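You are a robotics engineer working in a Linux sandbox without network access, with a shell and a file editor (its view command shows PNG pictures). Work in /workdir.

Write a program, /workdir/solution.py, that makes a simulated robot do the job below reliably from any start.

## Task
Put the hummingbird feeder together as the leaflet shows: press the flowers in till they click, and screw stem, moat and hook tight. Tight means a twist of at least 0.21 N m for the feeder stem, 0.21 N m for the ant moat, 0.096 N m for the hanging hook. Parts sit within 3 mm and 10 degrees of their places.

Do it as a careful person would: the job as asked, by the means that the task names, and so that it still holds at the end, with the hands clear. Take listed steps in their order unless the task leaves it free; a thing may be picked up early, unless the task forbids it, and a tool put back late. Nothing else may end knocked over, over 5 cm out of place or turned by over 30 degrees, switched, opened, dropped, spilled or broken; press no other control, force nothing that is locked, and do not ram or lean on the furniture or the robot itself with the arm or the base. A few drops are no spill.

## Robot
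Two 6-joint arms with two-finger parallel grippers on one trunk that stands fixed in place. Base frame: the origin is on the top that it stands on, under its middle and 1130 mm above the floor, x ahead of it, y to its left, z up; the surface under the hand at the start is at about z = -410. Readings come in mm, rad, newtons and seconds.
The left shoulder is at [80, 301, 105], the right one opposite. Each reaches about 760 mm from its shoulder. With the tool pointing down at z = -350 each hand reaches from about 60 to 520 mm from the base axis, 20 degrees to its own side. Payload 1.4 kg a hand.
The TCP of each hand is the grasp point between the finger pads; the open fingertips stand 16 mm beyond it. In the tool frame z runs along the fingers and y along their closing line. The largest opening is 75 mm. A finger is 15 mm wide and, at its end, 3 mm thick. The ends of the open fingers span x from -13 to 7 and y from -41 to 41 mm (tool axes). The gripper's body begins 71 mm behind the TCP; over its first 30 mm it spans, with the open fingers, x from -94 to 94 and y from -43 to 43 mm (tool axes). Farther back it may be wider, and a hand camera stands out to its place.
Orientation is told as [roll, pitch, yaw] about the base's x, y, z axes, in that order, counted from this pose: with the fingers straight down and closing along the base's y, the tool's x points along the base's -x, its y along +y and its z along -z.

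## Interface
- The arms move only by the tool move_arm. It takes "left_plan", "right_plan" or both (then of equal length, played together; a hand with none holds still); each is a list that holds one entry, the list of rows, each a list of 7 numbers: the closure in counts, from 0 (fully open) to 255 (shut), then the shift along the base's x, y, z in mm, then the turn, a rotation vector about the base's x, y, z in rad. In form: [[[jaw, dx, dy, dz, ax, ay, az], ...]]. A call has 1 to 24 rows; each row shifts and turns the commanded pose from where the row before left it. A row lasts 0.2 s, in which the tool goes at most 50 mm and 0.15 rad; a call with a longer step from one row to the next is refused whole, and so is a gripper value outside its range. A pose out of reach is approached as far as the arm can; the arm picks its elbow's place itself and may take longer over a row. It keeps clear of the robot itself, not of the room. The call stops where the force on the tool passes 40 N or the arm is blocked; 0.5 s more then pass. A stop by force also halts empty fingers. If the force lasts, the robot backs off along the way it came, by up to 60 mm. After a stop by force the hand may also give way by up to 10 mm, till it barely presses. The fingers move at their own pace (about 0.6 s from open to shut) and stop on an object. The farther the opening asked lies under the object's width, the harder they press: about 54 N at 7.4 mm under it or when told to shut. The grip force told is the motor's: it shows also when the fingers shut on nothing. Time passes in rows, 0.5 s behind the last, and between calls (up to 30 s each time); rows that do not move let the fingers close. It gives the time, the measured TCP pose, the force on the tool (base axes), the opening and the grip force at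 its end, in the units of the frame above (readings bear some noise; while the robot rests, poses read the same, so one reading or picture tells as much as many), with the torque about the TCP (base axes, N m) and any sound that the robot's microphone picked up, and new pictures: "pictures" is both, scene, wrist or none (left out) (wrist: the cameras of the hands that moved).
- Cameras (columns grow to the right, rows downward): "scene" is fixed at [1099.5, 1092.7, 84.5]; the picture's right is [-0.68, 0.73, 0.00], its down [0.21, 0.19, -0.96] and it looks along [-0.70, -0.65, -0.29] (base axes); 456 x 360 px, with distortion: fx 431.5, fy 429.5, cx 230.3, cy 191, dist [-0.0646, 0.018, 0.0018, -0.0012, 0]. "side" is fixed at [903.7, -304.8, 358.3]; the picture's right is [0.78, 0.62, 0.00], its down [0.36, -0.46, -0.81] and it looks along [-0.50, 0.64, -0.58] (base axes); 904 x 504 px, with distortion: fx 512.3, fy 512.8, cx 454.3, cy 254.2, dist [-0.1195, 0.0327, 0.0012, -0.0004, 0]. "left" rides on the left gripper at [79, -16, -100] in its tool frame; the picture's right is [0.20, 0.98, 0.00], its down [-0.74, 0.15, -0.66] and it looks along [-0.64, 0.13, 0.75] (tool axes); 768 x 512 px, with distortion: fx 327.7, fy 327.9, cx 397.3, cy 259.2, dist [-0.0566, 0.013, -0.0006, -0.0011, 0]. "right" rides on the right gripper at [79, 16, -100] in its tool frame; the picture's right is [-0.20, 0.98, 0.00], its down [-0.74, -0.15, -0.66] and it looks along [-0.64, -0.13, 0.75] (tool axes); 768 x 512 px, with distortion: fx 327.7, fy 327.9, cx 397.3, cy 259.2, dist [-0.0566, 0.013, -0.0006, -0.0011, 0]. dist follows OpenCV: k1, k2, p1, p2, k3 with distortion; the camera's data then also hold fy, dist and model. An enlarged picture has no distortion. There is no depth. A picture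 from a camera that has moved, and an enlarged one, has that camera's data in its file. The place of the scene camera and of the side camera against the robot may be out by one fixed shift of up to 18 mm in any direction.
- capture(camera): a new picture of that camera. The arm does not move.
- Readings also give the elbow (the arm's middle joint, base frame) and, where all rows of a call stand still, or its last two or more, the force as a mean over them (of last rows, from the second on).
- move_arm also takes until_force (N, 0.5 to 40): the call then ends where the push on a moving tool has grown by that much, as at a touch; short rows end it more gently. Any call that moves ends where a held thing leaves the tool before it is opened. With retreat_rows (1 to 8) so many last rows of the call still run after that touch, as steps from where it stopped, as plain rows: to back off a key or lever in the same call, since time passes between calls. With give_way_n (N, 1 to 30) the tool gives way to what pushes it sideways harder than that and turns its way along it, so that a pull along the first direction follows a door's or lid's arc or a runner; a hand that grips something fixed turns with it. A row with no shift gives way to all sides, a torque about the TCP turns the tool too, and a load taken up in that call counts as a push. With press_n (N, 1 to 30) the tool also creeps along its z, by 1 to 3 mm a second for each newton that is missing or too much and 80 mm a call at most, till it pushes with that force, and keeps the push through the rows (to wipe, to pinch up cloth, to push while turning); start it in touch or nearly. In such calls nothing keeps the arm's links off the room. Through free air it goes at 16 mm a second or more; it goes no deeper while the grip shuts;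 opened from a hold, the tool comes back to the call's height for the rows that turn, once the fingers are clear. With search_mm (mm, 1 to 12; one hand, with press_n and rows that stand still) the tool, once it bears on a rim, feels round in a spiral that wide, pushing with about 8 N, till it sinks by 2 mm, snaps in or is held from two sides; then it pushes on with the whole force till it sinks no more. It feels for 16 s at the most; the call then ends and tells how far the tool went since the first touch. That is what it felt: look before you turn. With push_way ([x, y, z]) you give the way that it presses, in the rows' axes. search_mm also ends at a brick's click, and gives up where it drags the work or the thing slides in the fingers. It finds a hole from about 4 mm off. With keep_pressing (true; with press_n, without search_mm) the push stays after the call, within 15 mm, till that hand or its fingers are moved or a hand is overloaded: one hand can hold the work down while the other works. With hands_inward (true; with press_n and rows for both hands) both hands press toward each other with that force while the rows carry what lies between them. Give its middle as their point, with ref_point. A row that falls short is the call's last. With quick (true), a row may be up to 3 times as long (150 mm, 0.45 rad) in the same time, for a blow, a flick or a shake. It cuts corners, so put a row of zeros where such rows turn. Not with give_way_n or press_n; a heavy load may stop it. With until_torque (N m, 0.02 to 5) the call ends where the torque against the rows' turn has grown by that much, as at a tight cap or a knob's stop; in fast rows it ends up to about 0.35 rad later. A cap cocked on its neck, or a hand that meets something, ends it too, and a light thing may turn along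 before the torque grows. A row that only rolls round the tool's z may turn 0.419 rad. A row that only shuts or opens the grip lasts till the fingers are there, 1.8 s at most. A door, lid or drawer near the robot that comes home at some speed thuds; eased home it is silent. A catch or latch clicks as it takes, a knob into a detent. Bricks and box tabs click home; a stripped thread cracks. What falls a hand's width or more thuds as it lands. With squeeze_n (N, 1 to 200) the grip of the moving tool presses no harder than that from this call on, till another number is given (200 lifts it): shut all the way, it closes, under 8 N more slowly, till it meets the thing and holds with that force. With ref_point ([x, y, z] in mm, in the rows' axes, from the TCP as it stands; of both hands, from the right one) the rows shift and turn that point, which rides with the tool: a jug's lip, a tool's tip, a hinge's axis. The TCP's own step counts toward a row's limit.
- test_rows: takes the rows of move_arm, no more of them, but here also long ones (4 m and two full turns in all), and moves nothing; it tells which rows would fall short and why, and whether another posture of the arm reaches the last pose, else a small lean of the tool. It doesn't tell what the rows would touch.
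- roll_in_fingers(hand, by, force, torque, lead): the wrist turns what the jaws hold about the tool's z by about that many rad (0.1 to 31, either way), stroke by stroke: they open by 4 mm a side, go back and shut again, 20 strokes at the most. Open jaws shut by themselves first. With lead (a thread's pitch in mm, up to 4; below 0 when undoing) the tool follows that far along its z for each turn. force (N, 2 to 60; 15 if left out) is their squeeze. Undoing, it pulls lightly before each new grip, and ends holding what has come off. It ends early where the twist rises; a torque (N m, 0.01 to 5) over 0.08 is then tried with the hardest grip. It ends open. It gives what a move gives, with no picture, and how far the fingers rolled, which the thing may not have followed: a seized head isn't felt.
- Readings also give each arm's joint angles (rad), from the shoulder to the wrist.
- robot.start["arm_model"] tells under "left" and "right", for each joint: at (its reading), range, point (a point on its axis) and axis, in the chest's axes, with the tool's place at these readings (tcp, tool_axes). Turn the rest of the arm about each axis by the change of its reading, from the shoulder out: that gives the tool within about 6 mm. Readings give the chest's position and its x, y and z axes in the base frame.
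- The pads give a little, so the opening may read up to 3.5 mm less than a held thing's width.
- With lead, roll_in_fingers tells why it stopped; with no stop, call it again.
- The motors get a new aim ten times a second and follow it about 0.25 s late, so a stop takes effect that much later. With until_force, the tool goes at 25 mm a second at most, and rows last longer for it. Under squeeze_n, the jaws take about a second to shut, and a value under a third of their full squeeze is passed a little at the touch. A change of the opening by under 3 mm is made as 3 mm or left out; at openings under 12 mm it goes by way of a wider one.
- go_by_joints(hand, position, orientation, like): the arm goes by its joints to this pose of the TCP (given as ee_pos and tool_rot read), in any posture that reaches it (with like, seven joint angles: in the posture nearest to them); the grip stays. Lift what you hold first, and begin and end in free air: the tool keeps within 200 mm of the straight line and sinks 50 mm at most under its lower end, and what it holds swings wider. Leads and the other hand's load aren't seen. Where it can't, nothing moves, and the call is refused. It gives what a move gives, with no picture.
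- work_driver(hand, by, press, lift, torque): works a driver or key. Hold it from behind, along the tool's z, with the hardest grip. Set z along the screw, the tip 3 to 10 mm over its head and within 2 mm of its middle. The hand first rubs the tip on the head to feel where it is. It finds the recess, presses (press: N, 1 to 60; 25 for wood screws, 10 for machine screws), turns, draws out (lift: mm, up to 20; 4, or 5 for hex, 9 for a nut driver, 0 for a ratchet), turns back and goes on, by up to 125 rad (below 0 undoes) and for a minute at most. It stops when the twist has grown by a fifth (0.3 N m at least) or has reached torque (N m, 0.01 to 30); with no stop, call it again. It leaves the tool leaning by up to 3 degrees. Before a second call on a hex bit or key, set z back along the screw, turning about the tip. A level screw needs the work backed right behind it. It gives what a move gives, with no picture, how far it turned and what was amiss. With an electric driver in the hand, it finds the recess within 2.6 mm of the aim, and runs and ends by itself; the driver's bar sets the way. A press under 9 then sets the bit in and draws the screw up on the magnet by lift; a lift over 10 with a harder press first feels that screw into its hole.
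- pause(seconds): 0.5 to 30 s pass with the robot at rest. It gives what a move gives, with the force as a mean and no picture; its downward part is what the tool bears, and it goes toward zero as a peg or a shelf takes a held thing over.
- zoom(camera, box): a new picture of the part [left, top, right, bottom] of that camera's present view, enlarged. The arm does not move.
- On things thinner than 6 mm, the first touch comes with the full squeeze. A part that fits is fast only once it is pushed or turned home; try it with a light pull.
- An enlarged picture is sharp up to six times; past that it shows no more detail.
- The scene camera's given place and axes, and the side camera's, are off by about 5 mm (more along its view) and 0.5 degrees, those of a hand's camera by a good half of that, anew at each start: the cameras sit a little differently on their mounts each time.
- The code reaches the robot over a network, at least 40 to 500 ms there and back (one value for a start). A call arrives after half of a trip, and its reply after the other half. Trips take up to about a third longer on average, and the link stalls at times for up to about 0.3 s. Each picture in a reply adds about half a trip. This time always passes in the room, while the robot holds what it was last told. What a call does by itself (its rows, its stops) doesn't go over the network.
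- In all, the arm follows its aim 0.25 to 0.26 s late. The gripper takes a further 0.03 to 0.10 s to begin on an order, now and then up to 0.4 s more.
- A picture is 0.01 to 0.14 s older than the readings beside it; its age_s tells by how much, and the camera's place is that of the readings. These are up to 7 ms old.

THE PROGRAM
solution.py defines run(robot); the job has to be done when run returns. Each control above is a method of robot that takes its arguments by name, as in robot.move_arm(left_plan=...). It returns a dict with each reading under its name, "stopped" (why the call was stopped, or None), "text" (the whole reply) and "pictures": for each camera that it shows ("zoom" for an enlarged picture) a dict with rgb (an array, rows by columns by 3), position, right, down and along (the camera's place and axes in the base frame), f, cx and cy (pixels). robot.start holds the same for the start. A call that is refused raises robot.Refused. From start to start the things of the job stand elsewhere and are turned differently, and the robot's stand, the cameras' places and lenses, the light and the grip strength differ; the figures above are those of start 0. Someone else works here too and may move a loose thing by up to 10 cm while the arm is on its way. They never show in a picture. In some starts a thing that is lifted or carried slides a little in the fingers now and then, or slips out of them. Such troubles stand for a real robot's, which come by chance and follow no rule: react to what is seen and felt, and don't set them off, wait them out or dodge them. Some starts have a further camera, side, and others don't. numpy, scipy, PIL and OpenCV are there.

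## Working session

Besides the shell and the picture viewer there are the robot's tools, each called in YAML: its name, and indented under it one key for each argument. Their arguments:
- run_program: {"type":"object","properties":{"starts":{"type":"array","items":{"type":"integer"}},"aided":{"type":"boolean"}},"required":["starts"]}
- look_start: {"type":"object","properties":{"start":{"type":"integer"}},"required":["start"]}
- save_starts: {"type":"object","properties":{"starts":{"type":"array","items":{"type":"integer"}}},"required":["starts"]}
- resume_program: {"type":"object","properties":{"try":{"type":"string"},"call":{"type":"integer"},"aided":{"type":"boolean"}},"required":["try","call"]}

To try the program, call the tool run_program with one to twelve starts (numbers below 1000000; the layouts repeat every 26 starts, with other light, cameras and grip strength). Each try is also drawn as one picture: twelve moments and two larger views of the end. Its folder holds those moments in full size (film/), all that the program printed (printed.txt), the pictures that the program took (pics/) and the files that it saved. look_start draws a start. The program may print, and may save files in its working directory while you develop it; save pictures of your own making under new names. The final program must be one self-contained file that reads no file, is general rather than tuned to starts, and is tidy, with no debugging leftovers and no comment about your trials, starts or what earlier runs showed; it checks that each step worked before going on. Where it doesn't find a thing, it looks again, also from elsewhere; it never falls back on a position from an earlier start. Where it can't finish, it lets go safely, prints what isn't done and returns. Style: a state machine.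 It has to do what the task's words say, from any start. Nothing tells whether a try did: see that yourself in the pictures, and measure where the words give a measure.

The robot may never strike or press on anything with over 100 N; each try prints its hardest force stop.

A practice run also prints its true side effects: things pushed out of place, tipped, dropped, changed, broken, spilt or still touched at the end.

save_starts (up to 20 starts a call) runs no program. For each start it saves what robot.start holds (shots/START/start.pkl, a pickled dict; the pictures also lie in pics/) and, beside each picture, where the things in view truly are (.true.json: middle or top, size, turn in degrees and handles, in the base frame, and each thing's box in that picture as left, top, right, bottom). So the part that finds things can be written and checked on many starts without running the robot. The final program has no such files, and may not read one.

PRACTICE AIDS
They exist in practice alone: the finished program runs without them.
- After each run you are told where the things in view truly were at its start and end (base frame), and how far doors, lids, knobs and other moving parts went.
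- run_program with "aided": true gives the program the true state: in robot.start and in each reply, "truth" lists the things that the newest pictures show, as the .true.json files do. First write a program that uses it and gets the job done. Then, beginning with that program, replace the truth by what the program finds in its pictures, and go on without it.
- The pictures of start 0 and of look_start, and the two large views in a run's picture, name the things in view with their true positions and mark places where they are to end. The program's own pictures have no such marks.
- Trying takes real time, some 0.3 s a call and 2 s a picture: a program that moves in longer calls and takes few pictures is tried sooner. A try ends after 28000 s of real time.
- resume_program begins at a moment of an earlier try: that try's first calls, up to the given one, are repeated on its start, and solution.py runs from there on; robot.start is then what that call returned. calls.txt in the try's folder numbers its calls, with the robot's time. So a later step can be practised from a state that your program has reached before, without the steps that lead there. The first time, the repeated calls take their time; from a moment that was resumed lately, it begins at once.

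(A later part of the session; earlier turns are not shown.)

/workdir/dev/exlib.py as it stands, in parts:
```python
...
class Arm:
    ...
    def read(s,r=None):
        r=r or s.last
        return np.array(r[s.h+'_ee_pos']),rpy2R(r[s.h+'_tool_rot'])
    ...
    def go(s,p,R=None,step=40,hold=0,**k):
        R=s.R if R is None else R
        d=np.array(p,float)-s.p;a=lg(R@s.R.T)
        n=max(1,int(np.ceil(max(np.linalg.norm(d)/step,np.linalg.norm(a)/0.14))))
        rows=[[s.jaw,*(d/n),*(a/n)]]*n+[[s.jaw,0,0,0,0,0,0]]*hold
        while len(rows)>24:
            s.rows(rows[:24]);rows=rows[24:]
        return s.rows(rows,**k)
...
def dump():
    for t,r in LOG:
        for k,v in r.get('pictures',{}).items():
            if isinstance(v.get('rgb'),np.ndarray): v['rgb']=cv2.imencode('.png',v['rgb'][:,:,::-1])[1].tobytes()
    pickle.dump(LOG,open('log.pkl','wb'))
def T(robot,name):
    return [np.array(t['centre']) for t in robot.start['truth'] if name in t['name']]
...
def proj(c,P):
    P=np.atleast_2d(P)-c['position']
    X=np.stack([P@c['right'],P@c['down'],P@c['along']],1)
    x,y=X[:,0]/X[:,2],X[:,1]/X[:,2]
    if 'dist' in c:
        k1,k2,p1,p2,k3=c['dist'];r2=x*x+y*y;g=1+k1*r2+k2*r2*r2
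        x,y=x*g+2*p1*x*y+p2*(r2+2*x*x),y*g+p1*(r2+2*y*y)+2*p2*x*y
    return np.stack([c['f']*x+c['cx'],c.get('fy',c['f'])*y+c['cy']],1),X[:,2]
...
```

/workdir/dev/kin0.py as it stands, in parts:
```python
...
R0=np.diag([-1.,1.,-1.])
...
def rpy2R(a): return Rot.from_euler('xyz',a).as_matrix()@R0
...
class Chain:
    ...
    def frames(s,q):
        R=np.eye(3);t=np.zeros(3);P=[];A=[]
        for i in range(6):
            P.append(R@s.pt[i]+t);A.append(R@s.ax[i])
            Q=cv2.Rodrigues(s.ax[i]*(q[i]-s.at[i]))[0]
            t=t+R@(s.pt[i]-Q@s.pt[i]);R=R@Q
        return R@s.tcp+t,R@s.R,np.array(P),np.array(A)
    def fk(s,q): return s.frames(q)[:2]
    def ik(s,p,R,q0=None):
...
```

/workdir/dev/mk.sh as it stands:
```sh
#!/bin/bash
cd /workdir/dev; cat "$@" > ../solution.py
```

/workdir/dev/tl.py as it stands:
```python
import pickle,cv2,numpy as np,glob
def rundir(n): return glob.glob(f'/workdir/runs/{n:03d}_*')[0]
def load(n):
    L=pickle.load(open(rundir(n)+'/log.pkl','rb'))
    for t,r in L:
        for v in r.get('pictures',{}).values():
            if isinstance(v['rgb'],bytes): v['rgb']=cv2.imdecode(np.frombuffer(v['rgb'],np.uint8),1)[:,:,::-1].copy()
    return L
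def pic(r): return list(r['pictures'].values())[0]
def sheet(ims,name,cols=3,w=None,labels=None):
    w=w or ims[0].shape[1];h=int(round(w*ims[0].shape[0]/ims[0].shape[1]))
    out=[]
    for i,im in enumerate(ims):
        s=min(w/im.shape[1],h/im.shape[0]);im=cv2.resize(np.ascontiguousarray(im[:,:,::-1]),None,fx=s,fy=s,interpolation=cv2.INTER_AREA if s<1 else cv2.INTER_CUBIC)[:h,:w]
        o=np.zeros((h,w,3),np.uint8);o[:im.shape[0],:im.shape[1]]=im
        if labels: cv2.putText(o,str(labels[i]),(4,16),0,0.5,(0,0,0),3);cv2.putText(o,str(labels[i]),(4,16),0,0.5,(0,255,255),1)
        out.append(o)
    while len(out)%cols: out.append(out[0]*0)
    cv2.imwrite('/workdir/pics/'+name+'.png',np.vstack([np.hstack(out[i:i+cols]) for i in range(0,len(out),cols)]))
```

View /workdir/pics/g_scene.png

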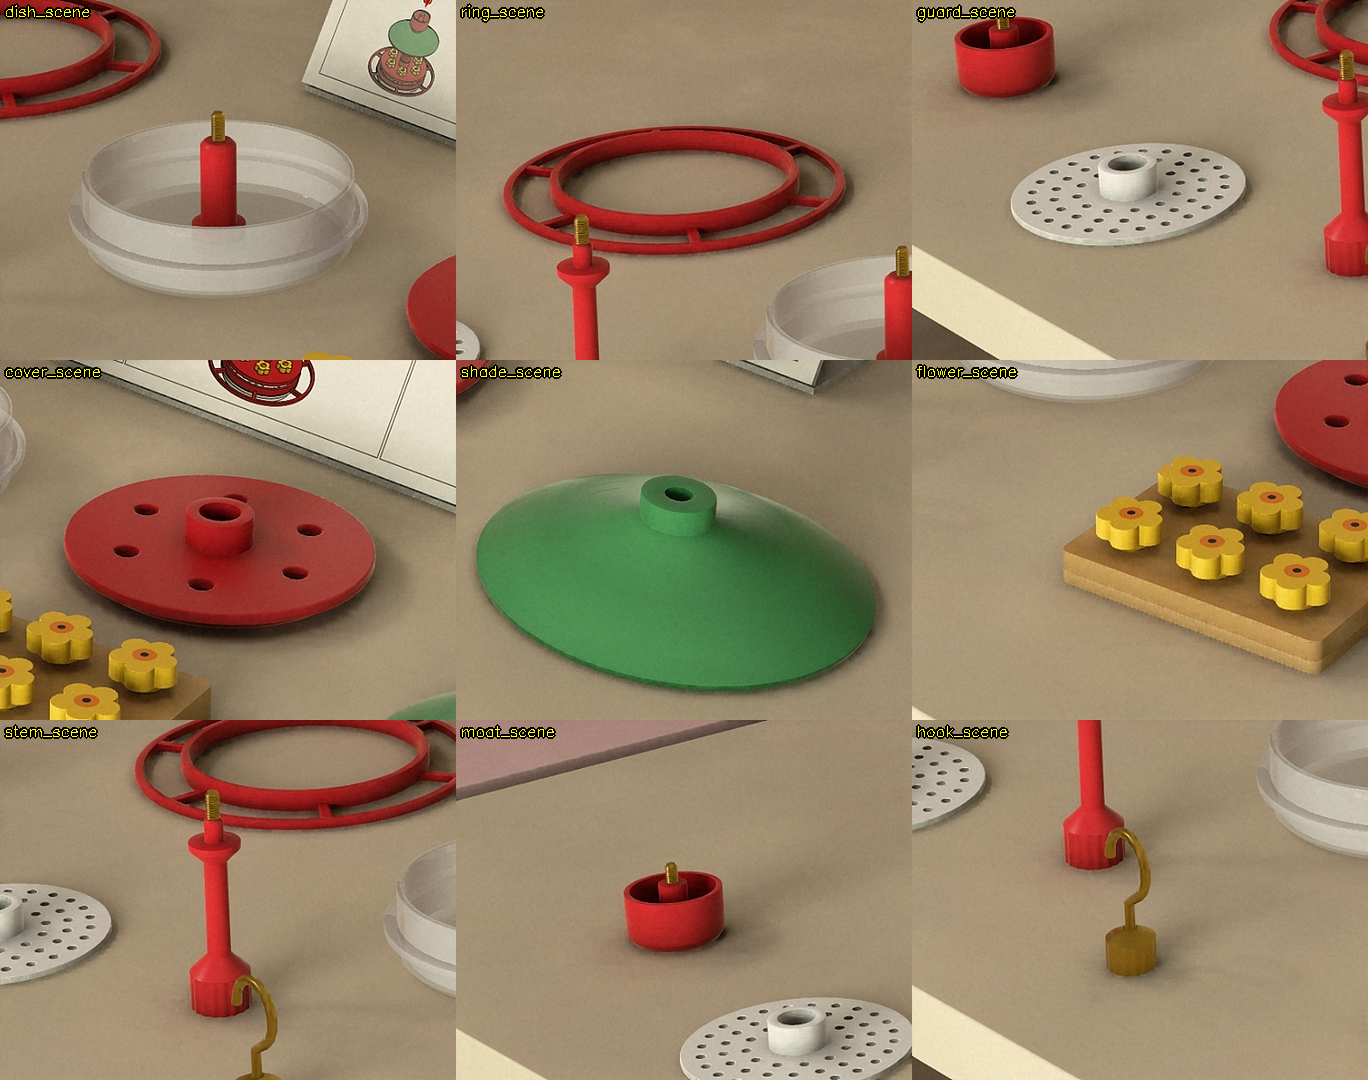

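View /workdir/pics/g_wz.png

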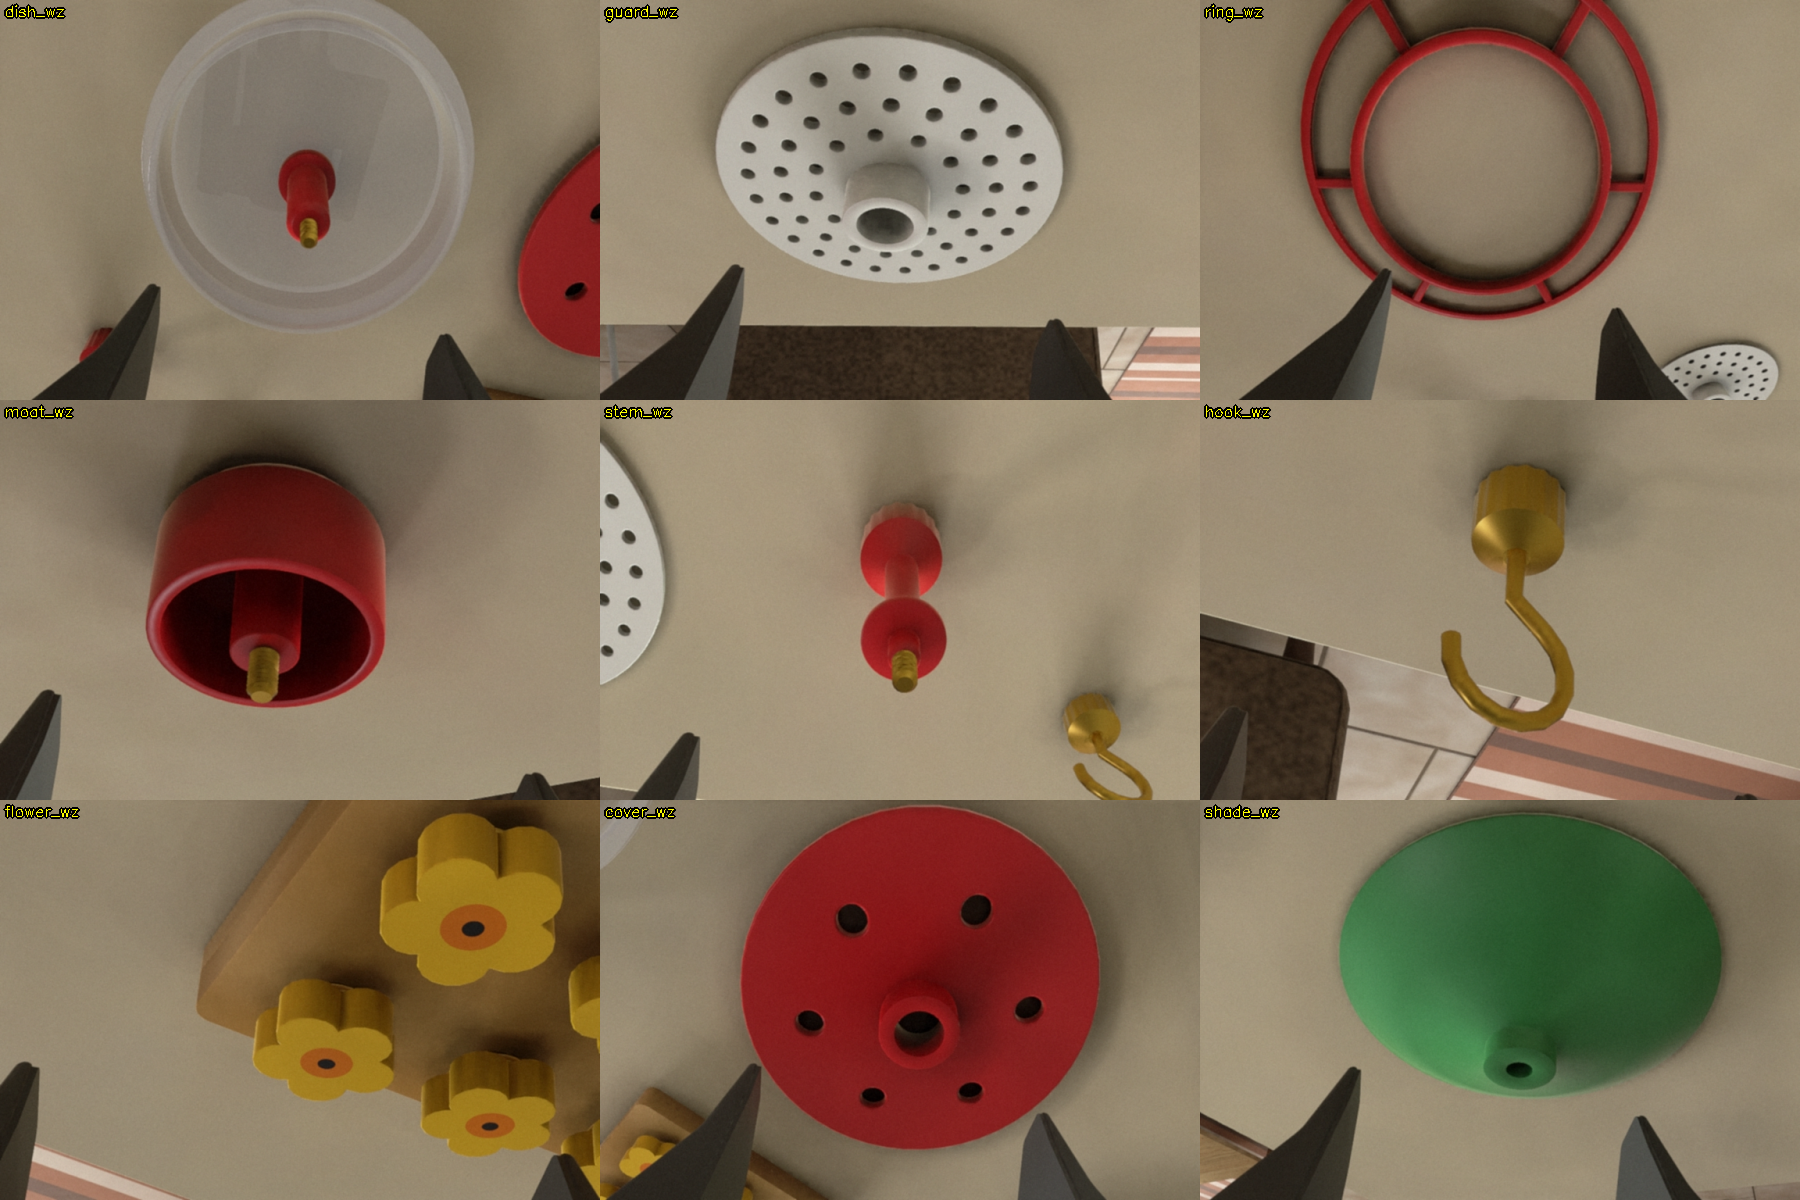

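View /workdir/pics/leaf.png

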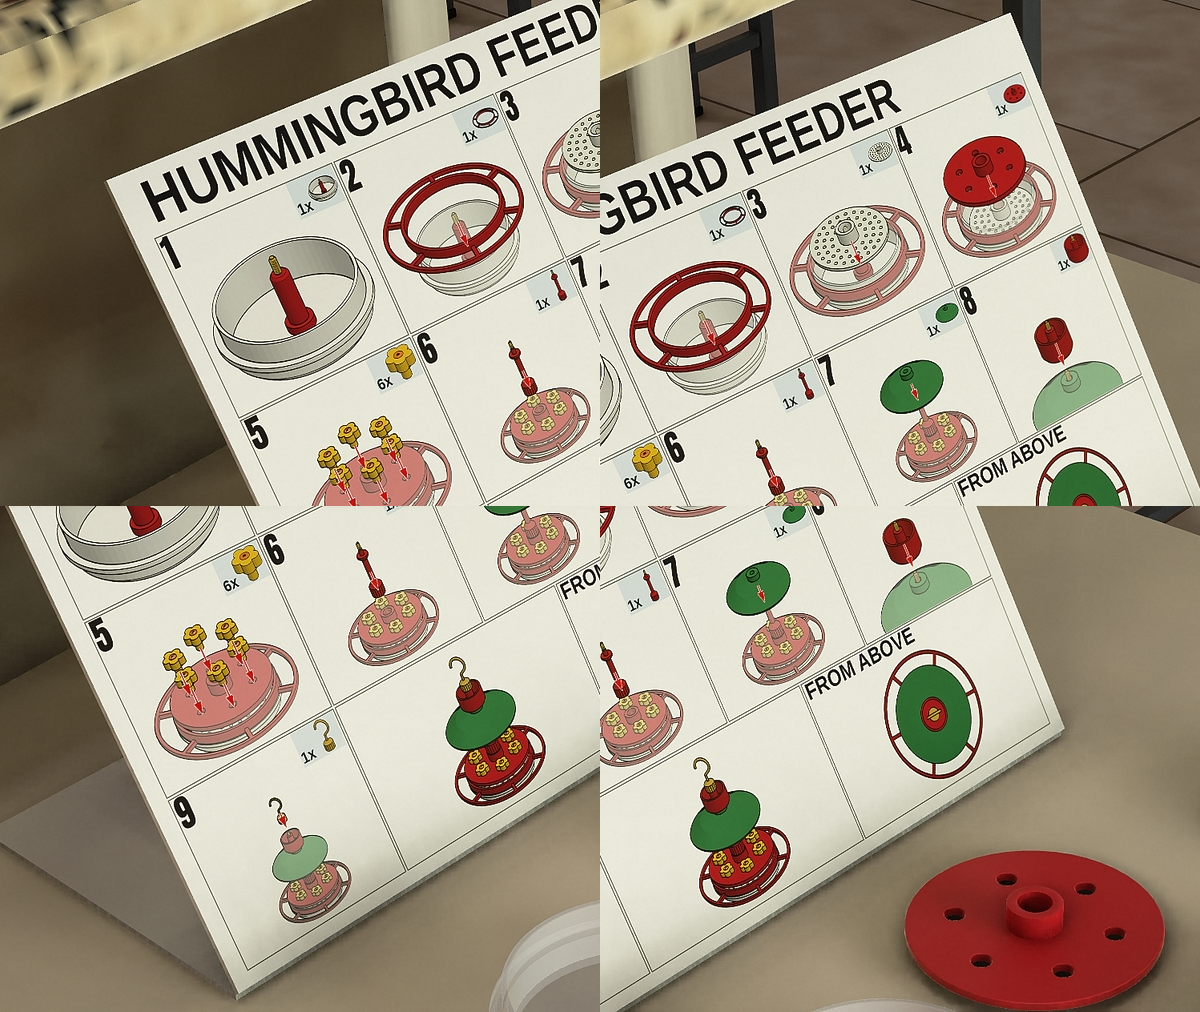

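```bash
cd /workdir/dev; cat > ex3.py <<'E'
def run(robot):
    L=Arm(robot,'left');Rr=Arm(robot,'right'); S=robot.start
    C=Chain(S['arm_model']['left'],np.array([0,0,105.]))
    Rr.go([300,-250,112])
    L.show=lambda *a:None
    D=[]
    def rec(tag): 
        r=L.last;D.append(dict(tag=tag,p=L.p.copy(),R=L.R.copy(),r={k:v for k,v in r.items() if k not in('pictures','truth')}))
    rec('start')
    L.go([380,320,0]);rec('a')
    L.go([350,330,-250],R0);rec('a')
    qc=C.ik(L.p,L.R)[0]
    def goq(q,tag,**k):
        p,R=C.fk(q);L.go(p,R,**k);rec(tag)
    for j in range(6):
        st=0.004 if j<3 else 0.008
        for d in [1]*7+[-1]*14+[1]*7:
            qc[j]+=d*st;goq(qc,f'j{j}')
    rng=np.random.default_rng(0)
    for i in range(25):
        goq(qc+rng.normal(size=6)*0.03,'rnd',hold=2)
    L.last=robot.pause(seconds=3);rec('pause')
    L.last=robot.pause(seconds=10);rec('pause')
    pickle.dump((D,S['arm_model']),open('d.pkl','wb'))
E
./mk.sh kin0.py exlib.py ex3.py
```

```text
(no output)
```

run_program:
  starts: [0,31]

```text
start 0: the program ran to its end; ended at 202 s after 198 calls; force stops 0; side effects: none; picture: runs/006_start0/film.png
truly, at the start (base frame, mm): nectar dish middle [343.0, 367.0, -379.0], turned 89.0 degrees; perch ring middle [258.0, 118.0, -404.0], turned 116.0 degrees; insect guard middle [495.0, 176.0, -402.0], turned 92.0 degrees; feeder cover middle [308.0, 529.0, -398.0], turned 86.0 degrees; sun shade middle [368.0, 720.0, -393.0], turned 60.0 degrees; flower port middle [476.0, 516.0, -394.0], turned 97.0 degrees; flower port middle [471.0, 552.0, -394.0], turned 97.0 degrees; flower port middle [466.0, 587.0, -394.0], turned 97.0 degrees; flower port middle [436.0, 511.0, -394.0], turned 97.0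 degrees; flower port middle [431.0, 546.0, -394.0], turned 97.0 degrees; flower port middle [427.0, 582.0, -394.0], turned 97.0 degrees; feeder stem middle [470.0, 305.0, -361.0], turned 86.0 degrees; ant moat middle [458.0, 17.0, -390.0], turned 87.0 degrees; hanging hook middle [521.0, 389.0, -381.0], turned 82.0 degrees
truly, at the end (base frame, mm): nectar dish middle [343.0, 367.0, -379.0], turned 89.0 degrees; perch ring middle [258.0, 118.0, -404.0], turned 116.0 degrees; insect guard middle [495.0, 176.0, -402.0], turned 92.0 degrees; feeder cover middle [308.0, 529.0, -398.0], turned 86.0 degrees; sun shade middle [368.0, 720.0, -393.0], turned 60.0 degrees; flower port middle [476.0, 516.0, -394.0], turned 97.0 degrees; flower port middle [471.0, 552.0, -394.0], turned 97.0 degrees; flower port middle [466.0, 587.0, -394.0], turned 97.0 degrees; flower port middle [436.0, 511.0, -394.0], turned 97.0 degrees; flower port middle [431.0, 546.0, -394.0], turned 97.0 degrees; flower port middle [427.0, 582.0, -394.0], turned 97.0 degrees; feeder stem middle [470.0, 305.0, -361.0], turned 86.0 degrees; ant moat middle [458.0, 17.0, -390.0], turned 87.0 degrees; hanging hook middle [521.0, 389.0, -381.0], turned 82.0 degrees; flower holder middle [451.0, 549.0, -403.0], turned 97.0 degrees; leaflet middle [101.0, 489.0, -277.0], turned 87.0 degrees
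 t2.2 r cmd [ 300. -250.  112.] err [1.2 2.3 0. ] [-0.    0.4  -0.11] F [1.8, 0.5, 0.6] T [0.05, 0.01, -0.04] w 75.0 0.1

start 31: the program ran to its end; ended at 193 s after 198 calls; force stops 0; side effects: none; picture: runs/006_start31/film.png
truly, at the start (base frame, mm): nectar dish middle [345.0, 305.0, -379.0], turned 104.0 degrees; perch ring middle [290.0, 47.0, -404.0], turned 107.0 degrees; insect guard middle [492.0, 154.0, -402.0], turned 87.0 degrees; feeder cover middle [294.0, 485.0, -398.0], turned 90.0 degrees; sun shade middle [355.0, 690.0, -393.0], turned 112.0 degrees; flower port middle [499.0, 469.0, -394.0], turned 115.0 degrees; flower port middle [483.0, 501.0, -394.0], turned 115.0 degrees; flower port middle [468.0, 534.0, -394.0], turned 115.0 degrees; flower port middle [462.0, 452.0, -394.0], turned 115.0 degrees; flower port middle [447.0, 484.0, -394.0], turned 115.0 degrees; flower port middle [432.0, 517.0, -394.0], turned 115.0 degrees; feeder stem middle [498.0, 262.0, -361.0], turned 61.0 degrees; ant moat middle [520.0, 45.0, -390.0], turned 95.0 degrees; hanging hook middle [502.0, 327.0, -381.0], turned 129.0 degrees
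truly, at the end (base frame, mm): nectar dish middle [345.0, 305.0, -379.0], turned 104.0 degrees; perch ring middle [290.0, 47.0, -404.0], turned 107.0 degrees; insect guard middle [492.0, 154.0, -402.0], turned 87.0 degrees; feeder cover middle [294.0, 485.0, -398.0], turned 90.0 degrees; sun shade middle [355.0, 690.0, -393.0], turned 112.0 degrees; flower port middle [499.0, 469.0, -394.0], turned 115.0 degrees; flower port middle [483.0, 501.0, -394.0], turned 115.0 degrees; flower port middle [468.0, 534.0, -394.0], turned 115.0 degrees; flower port middle [462.0, 452.0, -394.0], turned 115.0 degrees; flower port middle [447.0, 484.0, -394.0], turned 115.0 degrees; flower port middle [432.0, 517.0, -394.0], turned 115.0 degrees; feeder stem middle [498.0, 262.0, -361.0], turned 61.0 degrees; ant moat middle [520.0, 45.0, -390.0], turned 95.0 degrees; hanging hook middle [502.0, 327.0, -381.0], turned 129.0 degrees; flower holder middle [465.0, 493.0, -403.0], turned 115.0 degrees; leaflet middle [77.0, 415.0, -277.0], turned 99.0 degrees
 t2.0 r cmd [ 300. -250.  112.] err [ 1.2  4.3 -1.1] [ 0.23  0.29 -0.18] F [1.8, 0.8, 0.8] T [-0.02, 0.04, -0.03] w 75.0 0.0
```

```bash
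cd /workdir/dev; cat > an3.py <<'E'
from kin0 import *
from tl import *
import sys
np.set_printoptions(precision=1,suppress=True,linewidth=170)
D,M=pickle.load(open(rundir(int(sys.argv[1]))+'/d.pkl','rb'))
C=Chain(M['left'],np.array([0,0,105.]))
E=[];TT=[]
for d in D:
    r=d['r'];qj=np.array(r['left_joint angles'])[C.idx]
    q=C.ik(np.array(r['left_ee_pos']),rpy2R(r['left_tool_rot']),qj)[0]
    qc=C.ik(d['p'],d['R'],qj)[0]
    p1,R1,P,A=C.frames(q);J=np.vstack([np.cross(A,p1-P).T/1000,A.T])
    tau=J.T@np.r_[r['left_ft_force'],r['left_ft_torque']]
    d.update(q=q,qj=qj,qc=qc,tau=tau)
    E.append(qc-qj);TT.append(tau)
E=np.array(E);TT=np.array(TT)
print('q(ik)-qj',np.std([d['q']-d['qj'] for d in D],0)*1000,np.mean([d['q']-d['qj'] for d in D],0)*1000)
for j in range(6):
    print(j,'fit',np.polyfit(E[:,j],TT[:,j],1).round(3).tolist(), 'res',np.std(TT[:,j]-np.polyval(np.polyfit(E[:,j],TT[:,j],1),E[:,j])).round(3))
    S=[d for d in D if d['tag']==f'j{j}']
    print('  cmd',np.array([d['qc'][j]-S[0]['qc'][j] for d in S])*1000)
    print('  err',np.array([d['qc'][j]-d['qj'][j] for d in S])*1000)
for i in range(len(D)-14,len(D)):
    print(D[i]['tag'],(D[i]['qj']-D[i-1]['qj'])*1000,(D[i]['qc']-D[i]['qj'])*1000)
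E
python3 an3.py 6; python3 an3.py 7 | head -19
```

```text
q(ik)-qj [0.7 0.8 1.1 1.3 1.  0.9] [ 0.1 -0.2  0.4 -0.6  0.1  0.1]
0 fit [-5.234, -0.024] res 0.152
  cmd [  0.   4.   8.  12.  16.  20.  24.  20.  16.  12.   8.   4.  -0.  -4.  -8. -12. -16. -20. -24. -28. -32. -28. -24. -20. -16. -12.  -8.  -4.]
  err [-3.5 -1.5 -0.5  3.5  5.5  4.5  4.5  0.5  0.5 -1.5 -4.5 -6.5 -6.5 -5.5 -4.5 -6.5 -5.5 -6.5 -6.5 -5.5 -5.5 -3.5 -3.5  0.5  4.5  5.5  5.5  4.5]
1 fit [-8.929, 0.019] res 0.228
  cmd [  0.   4.   8.  12.  16.  20.  24.  20.  16.  12.   8.   4.   0.  -4.  -8. -12. -16. -20. -24. -28. -32. -28. -24. -20. -16. -12.  -8.  -4.]
  err [  9.8  11.8   8.8  11.8  13.8  12.8  14.8   8.8   4.8   0.8  -1.2  -7.2  -9.2 -13.2 -12.2 -12.2 -13.2 -13.2 -14.2 -14.2 -15.2 -11.2  -7.2  -3.3   0.8   4.7   8.8  10.8]
2 fit [-31.249, 0.04] res 0.3
  cmd [  0.   4.   8.  12.  16.  20.  24.  20.  16.  12.   8.   4.  -0.  -4.  -8. -12. -16. -20. -24. -28. -32. -28. -24. -20. -16. -12.  -8.  -4.]
  err [ 1.8  1.8 -4.2 -0.2  1.8 -1.2 -1.2 -3.2 -3.2 -6.2 -6.2 -0.2 -4.2 -8.2 -3.2 -3.2 -4.2 -6.2 -5.2 -6.2 -6.2 -2.2 -2.2  0.8 -1.2  2.8 -1.2  2.8]
3 fit [-7.838, 0.033] res 0.18
  cmd [  0.   8.  16.  24.  32.  40.  48.  40.  32.  24.  16.   8.   0.  -8. -16. -24. -32. -40. -48. -56. -64. -56. -48. -40. -32. -24. -16.  -8.]
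  err [  5.   1.  10.   6.  -2.   6.   2.  -1.  -7.  -6. -16. -12.  -7.  -7. -15. -11.  -3. -11.  -5.  -8. -14.  -4.   0.   0.   8.  10.   6.   7.]
4 fit [-0.951, 0.017] res 0.093
  cmd [  0.   8.  16.  24.  32.  40.  48.  40.  32.  24.  16.   8.   0.  -8. -16. -24. -32. -40. -48. -56. -64. -56. -48. -40. -32. -24. -16.  -8.]
  err [  4.8  10.8   6.8   2.8   6.8   2.8  10.8   2.8  -2.2  -3.2  -4.2  -6.2  -9.2  -5.2  -6.2  -9.2 -12.2  -7.2  -8.2  -4.2  -7.2  -1.2   3.8   6.8  10.8   4.8  12.8   6.8]
5 fit [-2.345, -0.012] res 0.034
  cmd [  0.   8.  16.  24.  32.  40.  48.  40.  32.  24.  16.   8.   0.  -8. -16. -24. -32. -40. -48. -56. -64. -56. -48. -40. -32. -24. -16.  -8.]
  err [  4.4   5.5   0.5   8.5   4.5   2.5   8.5  -3.5 -11.5  -5.5 -13.5 -10.5  -6.5  -7.5 -13.5  -9.5  -7.5  -4.5 -12.5 -10.5  -7.5   0.5   4.5  11.5   8.5   6.5   3.5  11.5]
rnd [-32.  50. -37.  17.   0. -54.] [-2.1 13.8 -5.6  4.  -0.5 -2.3]
rnd [-36. -10.   0.  61.  -5.  78.] [ -5.9 -17.3   6.2   0.9  -6.9   3.1]
rnd [ 16.   2. -19. -56.  16.  -7.] [ 7.9  9.  -5.2 -4.   7.3 -9.6]
rnd [ 17. -44. -26. -22.  10.  -5.] [  4.3 -11.8  -6.4  -2.    4.9  -5.9]
rnd [ -4. -11.  52.   5. -24.  -5.] [ -1.5 -15.5   8.   -3.4  -7.6 -11.9]
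rnd [-59.  16. -29.  33.   9. -16.] [-5.  12.3 -6.7  5.3  2.5 -8.5]
rnd [77. -7. 50. 17. 21. 17.] [  6.3 -15.    3.4   6.8   9.1   3.4]
rnd [  5.  18. -30. -54. -14. -48.] [ 4.1 15.1 -6.9 -3.8 -6.3 -6.6]
rnd [-54.   0. -15.   0. -25.  22.] [ -8.2  -2.5 -11.3   8.1  -8.5   2.5]
rnd [42. 12.  0. 65. 61. 23.] [ 3.2 17.4  5.4  5.3  3.9  6. ]
rnd [-68.   3.  12.  -5. -19.  -7.] [-10.5  11.6   4.   -8.3  -8.1 -10.1]
rnd [ 70. -26. -61. -13. -38.  10.] [  0.1 -10.   -2.3 -11.2  -5.3   0.9]
pause [0. 0. 0. 0. 0. 0.] [  0.1 -10.   -2.3 -11.2  -5.3   0.9]
pause [ 1. -2. -2.  0.  0.  0.] [ -0.9  -8.   -0.3 -11.2  -5.3   0.9]Traceback (most recent call last):
  File "/workdir/dev/an3.py", line 5, in <module>
    D,M=pickle.load(open(rundir(int(sys.argv[1]))+'/d.pkl','rb'))
                         ~~~~~~^^^^^^^^^^^^^^^^^^
  File "/workdir/dev/tl.py", line 2, in rundir
    def rundir(n): return glob.glob(f'/workdir/runs/{n:03d}_*')[0]
                          ~~~~~~~~~~~~~~~~~~~~~~~~~~~~~~~~~~~~~^^^
IndexError: list index out of range
```

```bash
cd /workdir/dev; sed -i 's|^def rundir.*|def rundir(n): return sorted(glob.glob(f"/workdir/runs/{n:03d}_*" if isinstance(n,int) else "/workdir/runs/%03d_start%s"%(int(n.split("_")[0]),n.split("_")[1])))[0]|' tl.py; sed -i 's/int(sys.argv\[1\])/sys.argv[1]/; s/qc-qj/qc-q/; s/d\[.qc.\]\[j\]-d\[.qj.\]\[j\]/d["qc"][j]-d["q"][j]/' an3.py; cat >> an3.py <<'E'
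print('fit with q');
for i in range(31,59): print(D[i]['tag'],(D[i]['q']-D[i-1]['q'])*1000,(D[i]['qc']-D[i]['q'])*1000,D[i]['tau'])
E
python3 an3.py 6_0 | grep -v "cmd\|rnd\|pause"; python3 an3.py 6_31 | grep -v "cmd\|rnd\|pause" | head -13
```

```text
q(ik)-qj [0.7 0.8 1.1 1.3 1.  0.9] [ 0.1 -0.2  0.4 -0.6  0.1  0.1]
0 fit [-6.835, -0.025] res 0.152
  err [-3.8 -1.7 -0.   3.3  5.7  4.7  5.4  1.1 -0.7 -2.  -4.5 -5.8 -6.7 -5.3 -4.  -6.4 -6.8 -7.3 -6.6 -6.  -5.8 -2.9 -2.4  0.7  3.7  5.   5.6  4.7]
1 fit [-8.682, 0.019] res 0.228
  err [ 10.5  13.1   9.2  12.3  12.4  11.9  13.7   9.3   4.7   0.1  -2.6  -6.8 -11.3 -14.3 -12.9 -13.8 -13.1 -14.3 -13.5 -14.4 -14.9 -10.2  -7.2  -3.1   1.4   4.4   7.8  11.5]
2 fit [-34.091, 0.025] res 0.296
  err [ 0.7  0.4 -5.9 -2.   1.8 -0.7 -1.5 -3.8 -4.1 -4.2 -6.2  0.6 -5.2 -7.9 -6.6 -5.9 -4.8 -6.2 -5.8 -5.1 -5.6 -0.7 -2.1  0.1 -1.4  1.2 -3.2  1.2]
3 fit [-6.657, 0.039] res 0.181
  err [  5.1   1.2  11.6   4.4  -0.9   6.8   1.9  -0.6  -8.6  -4.9 -13.2 -14.3  -5.4  -6.4 -11.4 -10.4  -2.5 -10.3  -3.2  -6.1 -13.1  -6.1   2.   -0.8   8.   10.8   6.    8.4]
4 fit [-0.525, 0.017] res 0.093
  err [  5.2  11.4   5.4   2.3   7.1   3.3  11.2   3.2  -1.8  -2.7  -5.7  -6.6  -9.5  -4.7  -7.6  -8.6 -11.6  -7.7  -9.5  -4.6  -6.4  -0.4   4.4   5.8  11.6   5.5  13.5   7.6]
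5 fit [-2.094, -0.011] res 0.034
  err [  3.6   5.1  -0.4   7.8   4.4   1.2   8.4  -3.9  -9.8  -6.4 -12.7 -10.   -6.2  -7.  -14.5 -11.7  -8.1  -7.  -12.4  -9.4  -7.4   0.3   5.6  11.    8.2   6.4   2.8  11. ]
fit with q
j1 [ 2.1  0.2  0.9 -0.3  2.1  0.1] [ 2.6 10.5  0.3  2.1  0.8 -2.4] [ 0.  -0.2 -0.2 -0.1 -0.   0. ]
j1 [ 0.3  1.4  1.9 -3.3 -0.  -0.7] [ 2.4 13.1 -1.5  5.4  0.8 -1.6] [ 0.1  0.1  0.1  0.1 -0.1  0.1]
j1 [ 0.1  7.9 -1.4 11.5 -0.4  1.1] [ 2.3  9.2 -0.2 -6.1  1.2 -2.7] [ 0.   0.3  0.8  0.5 -0.   0. ]
j1 [ 0.2  0.8  0.5 -1.3 -0.   0.2] [ 2.  12.3 -0.6 -4.8  1.2 -3. ] [ 0.3  0.1  0.3  0.2 -0.2  0. ]
j1 [ 0.2  3.9 -1.8 -0.2  0.2  0.2] [ 1.8 12.4  1.2 -4.7  1.  -3.2] [ 0.  -0.3 -0.1  0.   0.  -0. ]
j1 [-0.2  4.5  0.2 -1.7  0.3 -2.2] [ 2.  11.9  1.  -3.   0.8 -1. ] [ 0.1 -0.6 -0.4 -0.1 -0.   0. ]
j1 [-0.   2.2  1.5 -1.5 -1.8 -0. ] [ 2.  13.7 -0.5 -1.5  2.6 -1. ] [-0.4 -0.2 -0.   0.   0.2 -0. ]
j1 [-0.   0.4 -1.1  3.7  0.3 -0. ] [ 2.   9.3  0.6 -5.2  2.3 -1. ] [-0.  -0.2  0.2  0.2  0.   0. ]
j1 [-0.   0.6 -2.8 -2.7 -0.4 -0. ] [ 2.1  4.7  3.4 -2.4  2.7 -0.9] [ 0.1  0.1  0.   0.  -0.1  0. ]
j1 [ 0.   0.6 -1.   2.5  0.2  0. ] [ 2.1  0.1  4.5 -4.9  2.6 -1. ] [-0.1 -0.3 -0.4 -0.2  0.   0. ]
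j1 [ 1.  -1.2  1.1 -2.1  1.8  1. ] [ 1.  -2.6  3.3 -2.8  0.8 -2. ] [-0.1  0.3 -0.  -0.1  0.  -0. ]
j1 [ 0.2  0.1  0.8 -0.9 -0.   0.2] [ 0.8 -6.8  2.6 -1.9  0.8 -2.2] [-0.3  0.1 -0.3 -0.2  0.2 -0.1]
j1 [-0.   0.5 -1.3 -0.2 -0.1  1. ] [  0.8 -11.3   3.9  -1.7   0.9  -3.2] [-0.2  0.1  0.1  0.   0.2 -0. ]
j1 [-0.6 -0.9 -0.   1.   0.  -0.6] [  1.4 -14.3   3.9  -2.7   0.9  -2.6] [-0.1 -0.1 -0.5 -0.3  0.   0. ]
j1 [ 1.6 -5.5  2.4 -4.1  1.4  0.6] [ -0.2 -12.9   1.5   1.4  -0.5  -3.2] [-0.1 -0.3 -0.8 -0.4  0.  -0. ]
j1 [-0.9 -3.1 -1.6  4.7 -1.  -0.9] [  0.7 -13.8   3.1  -3.4   0.5  -2.3] [ 0.   0.3  0.1  0.  -0.  -0. ]
j1 [-0.3 -4.6  1.1 -2.6  0.5  0.7] [  1.  -13.1   1.9  -0.8   0.   -3. ] [-0.   0.4 -0.2 -0.2 -0.1  0. ]
j1 [ 1.3 -2.8  0.8 -0.9 -0.3  1.3] [ -0.3 -14.3   1.2   0.1   0.3  -4.3] [-0.  -0.1 -0.2 -0.2 -0.  -0. ]
j1 [-0.6 -4.8 -0.5  1.3 -0.3 -0.6] [  0.4 -13.5   1.6  -1.2   0.6  -3.6] [-0.1  0.2 -0.2 -0.2  0.  -0. ]
j1 [ 0.5 -3.   1.6 -1.5 -0.3 -0.5] [ -0.1 -14.4   0.1   0.3   0.9  -3.1] [-0.1  0.  -0.3 -0.2  0.  -0. ]
j1 [-1.3 -3.6 -1.6  1.2 -0.3 -0.3] [  1.2 -14.9   1.7  -0.9   1.2  -2.8] [-0.1  0.2  0.  -0.   0.1 -0.1]
j1 [-0.8 -0.7  3.9 -5.2 -0.2 -0.8] [  2.  -10.2  -2.2   4.4   1.4  -2. ] [-0.1 -0.1 -0.5 -0.3  0.  -0. ]
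j1 [ 2.5  1.  -1.7  2.5  2.2  0.5] [-0.5 -7.2 -0.5  1.9 -0.8 -2.5] [ 0.2 -0.1 -0.4 -0.2 -0.1  0. ]
j1 [-0.9 -0.2  0.4  1.9 -1.8  0.1] [ 0.4 -3.1 -0.9 -0.1  1.  -2.6] [-0.1 -0.  -0.1 -0.   0.  -0. ]
j1 [-0.6 -0.5  0.9 -2.4 -0.2 -0.6] [ 1.   1.4 -1.8  2.3  1.2 -2. ] [ 0.2 -0.  -0.2 -0.1 -0.1  0.1]
j1 [ 0.6  1.1 -0.4 -0.7  0.   0.6] [ 0.4  4.4 -1.4  3.   1.2 -2.6] [-0.1 -0.1 -0.2 -0.1  0.  -0. ]
j1 [-0.8  0.6  1.3  3.1  0.4 -0.8] [ 1.2  7.8 -2.7 -0.1  0.8 -1.8] [ 0.1  0.   0.2  0.1 -0.  -0. ]
j1 [-0.3  0.3  0.8 -2.1 -0.1 -0.3] [ 1.6 11.5 -3.6  2.   0.9 -1.5] [-0.2  0.1  0.3  0.2  0.1 -0. ]
q(ik)-qj [0.7 0.8 1.2 1.2 0.8 0.9] [ 0.4  0.1  0.3 -0.2 -0.   0.2]
0 fit [-10.375, 0.004] res 0.155
  err [ 3.7  4.6  5.4  5.9  4.8  4.6  6.8  3.1  2.  -2.3 -2.9 -3.4 -3.8 -5.7 -4.8 -4.5 -4.1 -6.3 -5.5 -5.6 -6.  -2.9 -0.1  1.7  4.6  6.4  7.3  6.6]
1 fit [-11.175, 0.007] res 0.215
  err [  7.6  11.9   9.6   9.7   7.5  11.3  10.5   7.    3.4  -0.5  -4.6  -8.9 -11.3 -14.5 -14.7 -15.8 -17.2 -17.7 -19.  -15.1 -16.5 -11.9  -8.2  -4.6  -1.    1.7   6.2   8.6]
2 fit [-19.185, 0.031] res 0.269
  err [ 1.3 -0.2 -6.3 -2.9 -1.1 -3.3 -0.8 -3.  -4.7 -4.8 -3.5  5.   0.4 -3.7 -5.5 -0.6 -2.6 -5.8  1.2 -2.4 -2.6  1.  -0.8  2.   4.4  2.5 -3.3 -1.4]
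3 fit [-6.599, 0.041] res 0.158
  err [  4.4   9.9   5.4  10.6  15.9  10.1   3.5  -5.9  -6.5   1.2  -8.7  -5.3  -7.9  -7.1  -6.8  -6.7  -7.7  -2.5 -11.6  -9.9 -10.    3.3   7.5   8.8  13.2   6.7   9.6  12.5]
4 fit [-1.037, 0.013] res 0.09
  err [ 9.1  5.5  7.9 11.3  7.9 11.1  6.9  0.9 -0.1 -3.  -6.1 -9.  -5.8 -8.5 -7.6 -8.6 -5.6 -5.7 -8.7 -9.5 -6.6 -0.4  5.2  8.5  4.2 12.3  8.2 11.3]
5 fit [-1.066, -0.002] res 0.033
  err [ 6.2  3.4  5.3  8.4  8.9  3.3 10.   2.  -3.6 -8.1 -4.7 -1.8 -9.7 -5.8 -3.3 -2.2 -7.1 -4.9 -1.7 -9.7 -5.8  2.2  7.5 10.2  8.1 11.1 13.3 13.2]
```

```bash
cd /workdir/dev; cat > /tmp/c.py <<'E'
import sys; sys.path.insert(0,'/workdir/dev')
from tl import *
import json
np.set_printoptions(precision=2,suppress=True,linewidth=170)
def chrom(c): return c/c.sum()
for s in range(0,26,2):
    d=pickle.load(open(f'/workdir/shots/{s}/start.pkl','rb'))
    im=d['pictures']['left']['rgb'].astype(float)
    th=json.load(open(f'/workdir/shots/{s}/pics/000_left.true.json'))['things']
    B={t['name'].split()[-1]:t['box'] for t in th}
    def med(n,fx,fy):
        b=B[n];x=int(b[0]+fx*(b[2]-b[0]));y=int(b[1]+fy*(b[3]-b[1]));y=max(y,2);return np.median(im[y-2:y+3,x-2:x+3].reshape(-1,3),0)
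    tb=med('guard',0.5,-0.4)
    print(s,'table',tb,*[f"{n} {med(n,*f)/tb}" for n,f in (('cover',(.5,.9)),('shade',(.4,.4)),('dish',(.25,.6)),('port',(.25,.5)))])
E
python3 /tmp/c.py; cat > unroll.py <<'E'
from tl import *
from kin0 import *
exec(open('exlib.py').read())
L=dict(load(5))
S=pickle.load(open('/workdir/shots/0/start.pkl','rb'))
P=dict(dish=(343,367),ring=(258,118),guard=(495,176),cover=(308,529),shade=(368,720),stem=(470,305),moat=(458,17),hook=(521,389),flower=(476,516))
def unroll(n,cam,W,Z0,Z1,sc,off=(0,0)):
    c=pic(L[n+'_'+cam]);f=S['pictures'][cam]
    for k in ('right','down','along'): c[k]=f[k]
    p=np.array([*P[n],-410.]);d=p-c['position'];d[2]=0;d/=np.linalg.norm(d);u=np.array([d[1],-d[0],0])
    xs=np.arange(-W,W,1/sc);zs=np.arange(Z1,Z0,-1/sc);X,Z=np.meshgrid(xs,zs)
    Q=p+(X[...,None]+off[0])*u+(Z[...,None]+off[1])*[0,0,1]
    uv=proj(c,Q.reshape(-1,3))[0].reshape(*X.shape,2).astype(np.float32)
    im=cv2.remap(c['rgb'],uv[...,0],uv[...,1],cv2.INTER_CUBIC)
    o=im.copy()
    for x in range(-(W//10)*10,W,10): cv2.line(o,(int((x+W)*sc),0),(int((x+W)*sc),9999),(0,0,255),1)
    for z in range(Z0//10*10,Z1,10): cv2.line(o,(0,int((Z1-z)*sc)),(9999,int((Z1-z)*sc)),(0,0,255),1);cv2.putText(im,str(z),(0,int((Z1-z)*sc)),0,0.4,(0,0,0),1)
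    return (im*0.75+o*0.25).astype(np.uint8)
ims=[unroll('stem','scene',30,-20,110,7),unroll('hook','scene',30,-20,110,7),unroll('moat','scene',40,-20,110,7),unroll('flower','scene',25,-20,110,7)]
cv2.imwrite('../pics/u1.png',np.hstack(ims)[:,:,::-1])
E
python3 unroll.py
```

```text
0 table [158. 144. 119.] cover [0.94 0.28 0.33] shade [0.35 0.69 0.48] dish [0.92 0.96 1.06] port [1.16 0.97 0.35]
2 table [188. 178. 160.] cover [0.89 0.25 0.33] shade [0.31 0.65 0.45] dish [1.   1.02 1.09] port [1.14 0.96 0.42]
4 table [144. 136. 115.] cover [0.98 0.29 0.37] shade [0.29 0.64 0.43] dish [1.08 1.09 1.2 ] port [1.2  1.02 0.44]
6 table [144. 133. 111.] cover [1.06 0.32 0.41] shade [0.35 0.73 0.53] dish [1.15 1.18 1.32] port [1.34 1.14 0.48]
8 table [171. 165. 146.] cover [0.88 0.28 0.36] shade [0.27 0.59 0.4 ] dish [0.92 0.96 1.06] port [1.14 0.98 0.45]
10 table [155. 142. 122.] cover [0.87 0.24 0.32] shade [0.31 0.66 0.48] dish [0.94 1.   1.11] port [1.12 0.96 0.4 ]
12 table [136. 131. 116.] cover [0.92 0.18 0.24] shade [0.27 0.63 0.41] dish [0.93 0.96 1.03] port [1.19 0.98 0.34]
14 table [181. 172. 158.] cover [0.93 0.26 0.34] shade [0.33 0.68 0.49] dish [1.02 1.06 1.16] port [1.18 0.99 0.42]
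16 table [166. 164. 152.] cover [0.83 0.16 0.21] shade [0.3  0.65 0.44] dish [0.92 0.93 1.  ] port [1.15 0.97 0.32]
18 table [160. 147. 125.] cover [0.94 0.31 0.37] shade [0.31 0.65 0.45] dish [0.94 0.99 1.07] port [1.2  1.05 0.43]
20 table [166. 167. 155.] cover [0.88 0.25 0.3 ] shade [0.31 0.64 0.44] dish [0.96 0.98 1.04] port [1.1  0.94 0.39]
22 table [172. 165. 150.] cover [0.83 0.21 0.27] shade [0.28 0.59 0.41] dish [0.87 0.91 0.99] port [1.05 0.9  0.37]
24 table [151. 147. 125.] cover [0.89 0.26 0.33] shade [0.3  0.67 0.47] dish [0.89 0.95 1.04] port [1.13 0.95 0.41]
```

View /workdir/pics/u1.png

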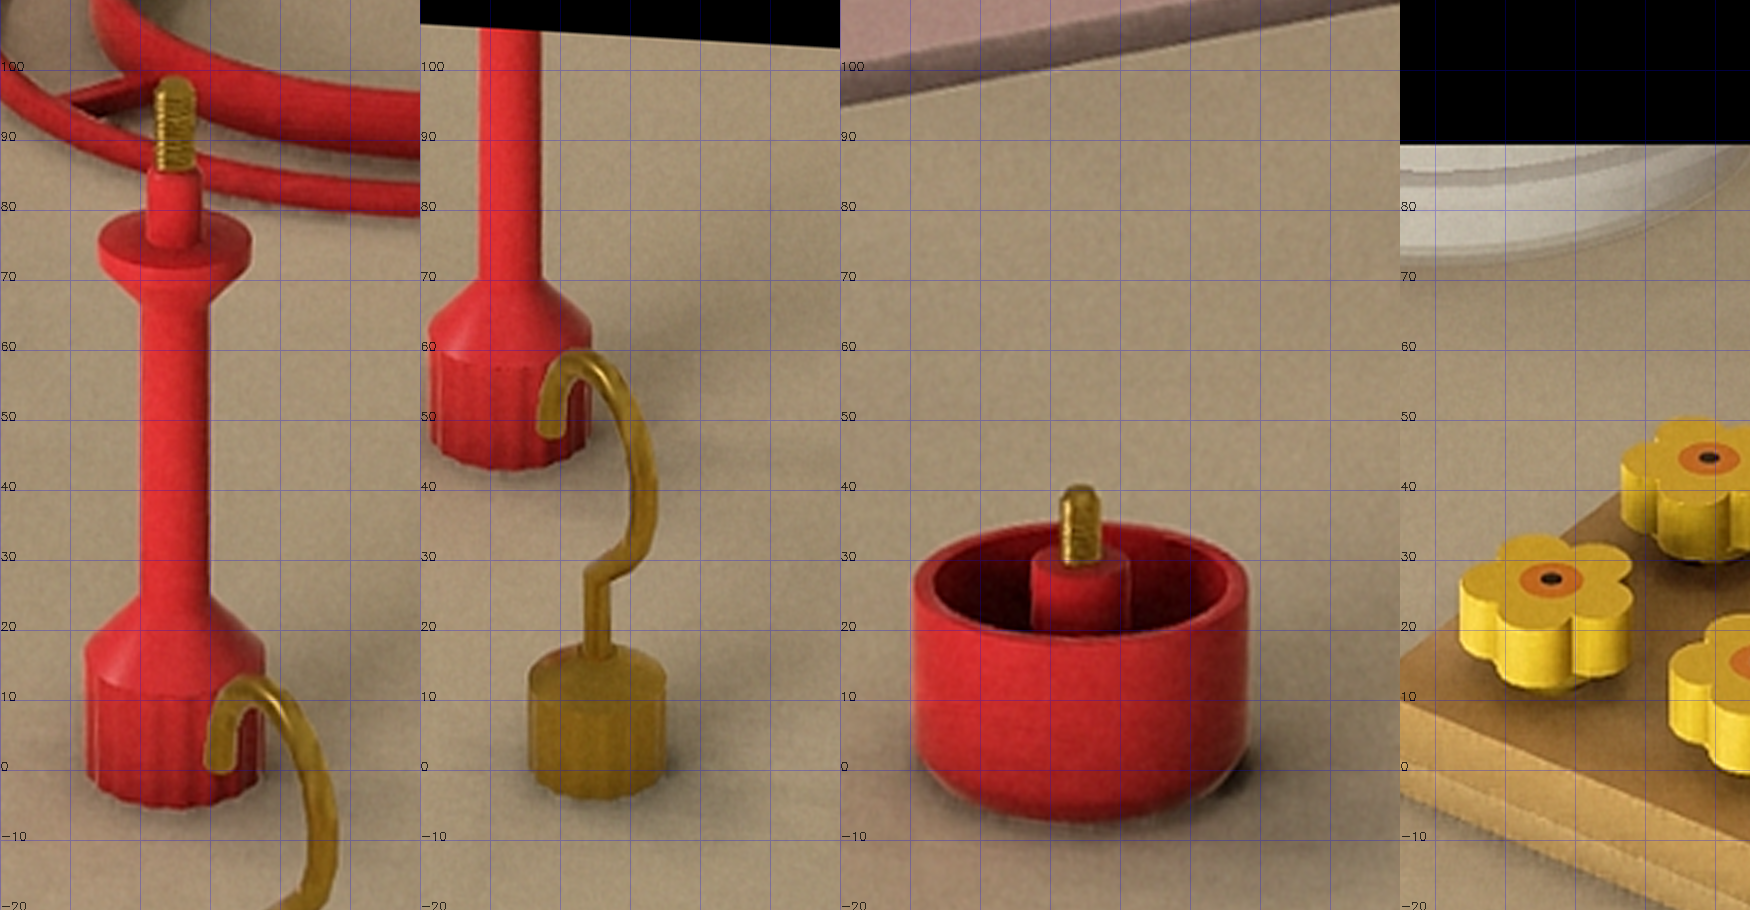

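```bash
cd /workdir/dev; cat >> unroll.py <<'E'
ims=[unroll('dish','scene',75,-30,70,6,(5,1)),unroll('cover','scene',75,-30,70,6,(5,1)),unroll('shade','scene',75,-40,50,6,(5,1)),unroll('guard','scene',75,-40,50,6,(5,1))]
cv2.imwrite('../pics/u1.png',np.vstack([np.hstack(ims[:2]),np.hstack(ims[2:]),unroll('ring','scene',100,-30,35,9,(5,1))])[:,:,::-1])
E
python3 unroll.py
```

```text
(no output)
```

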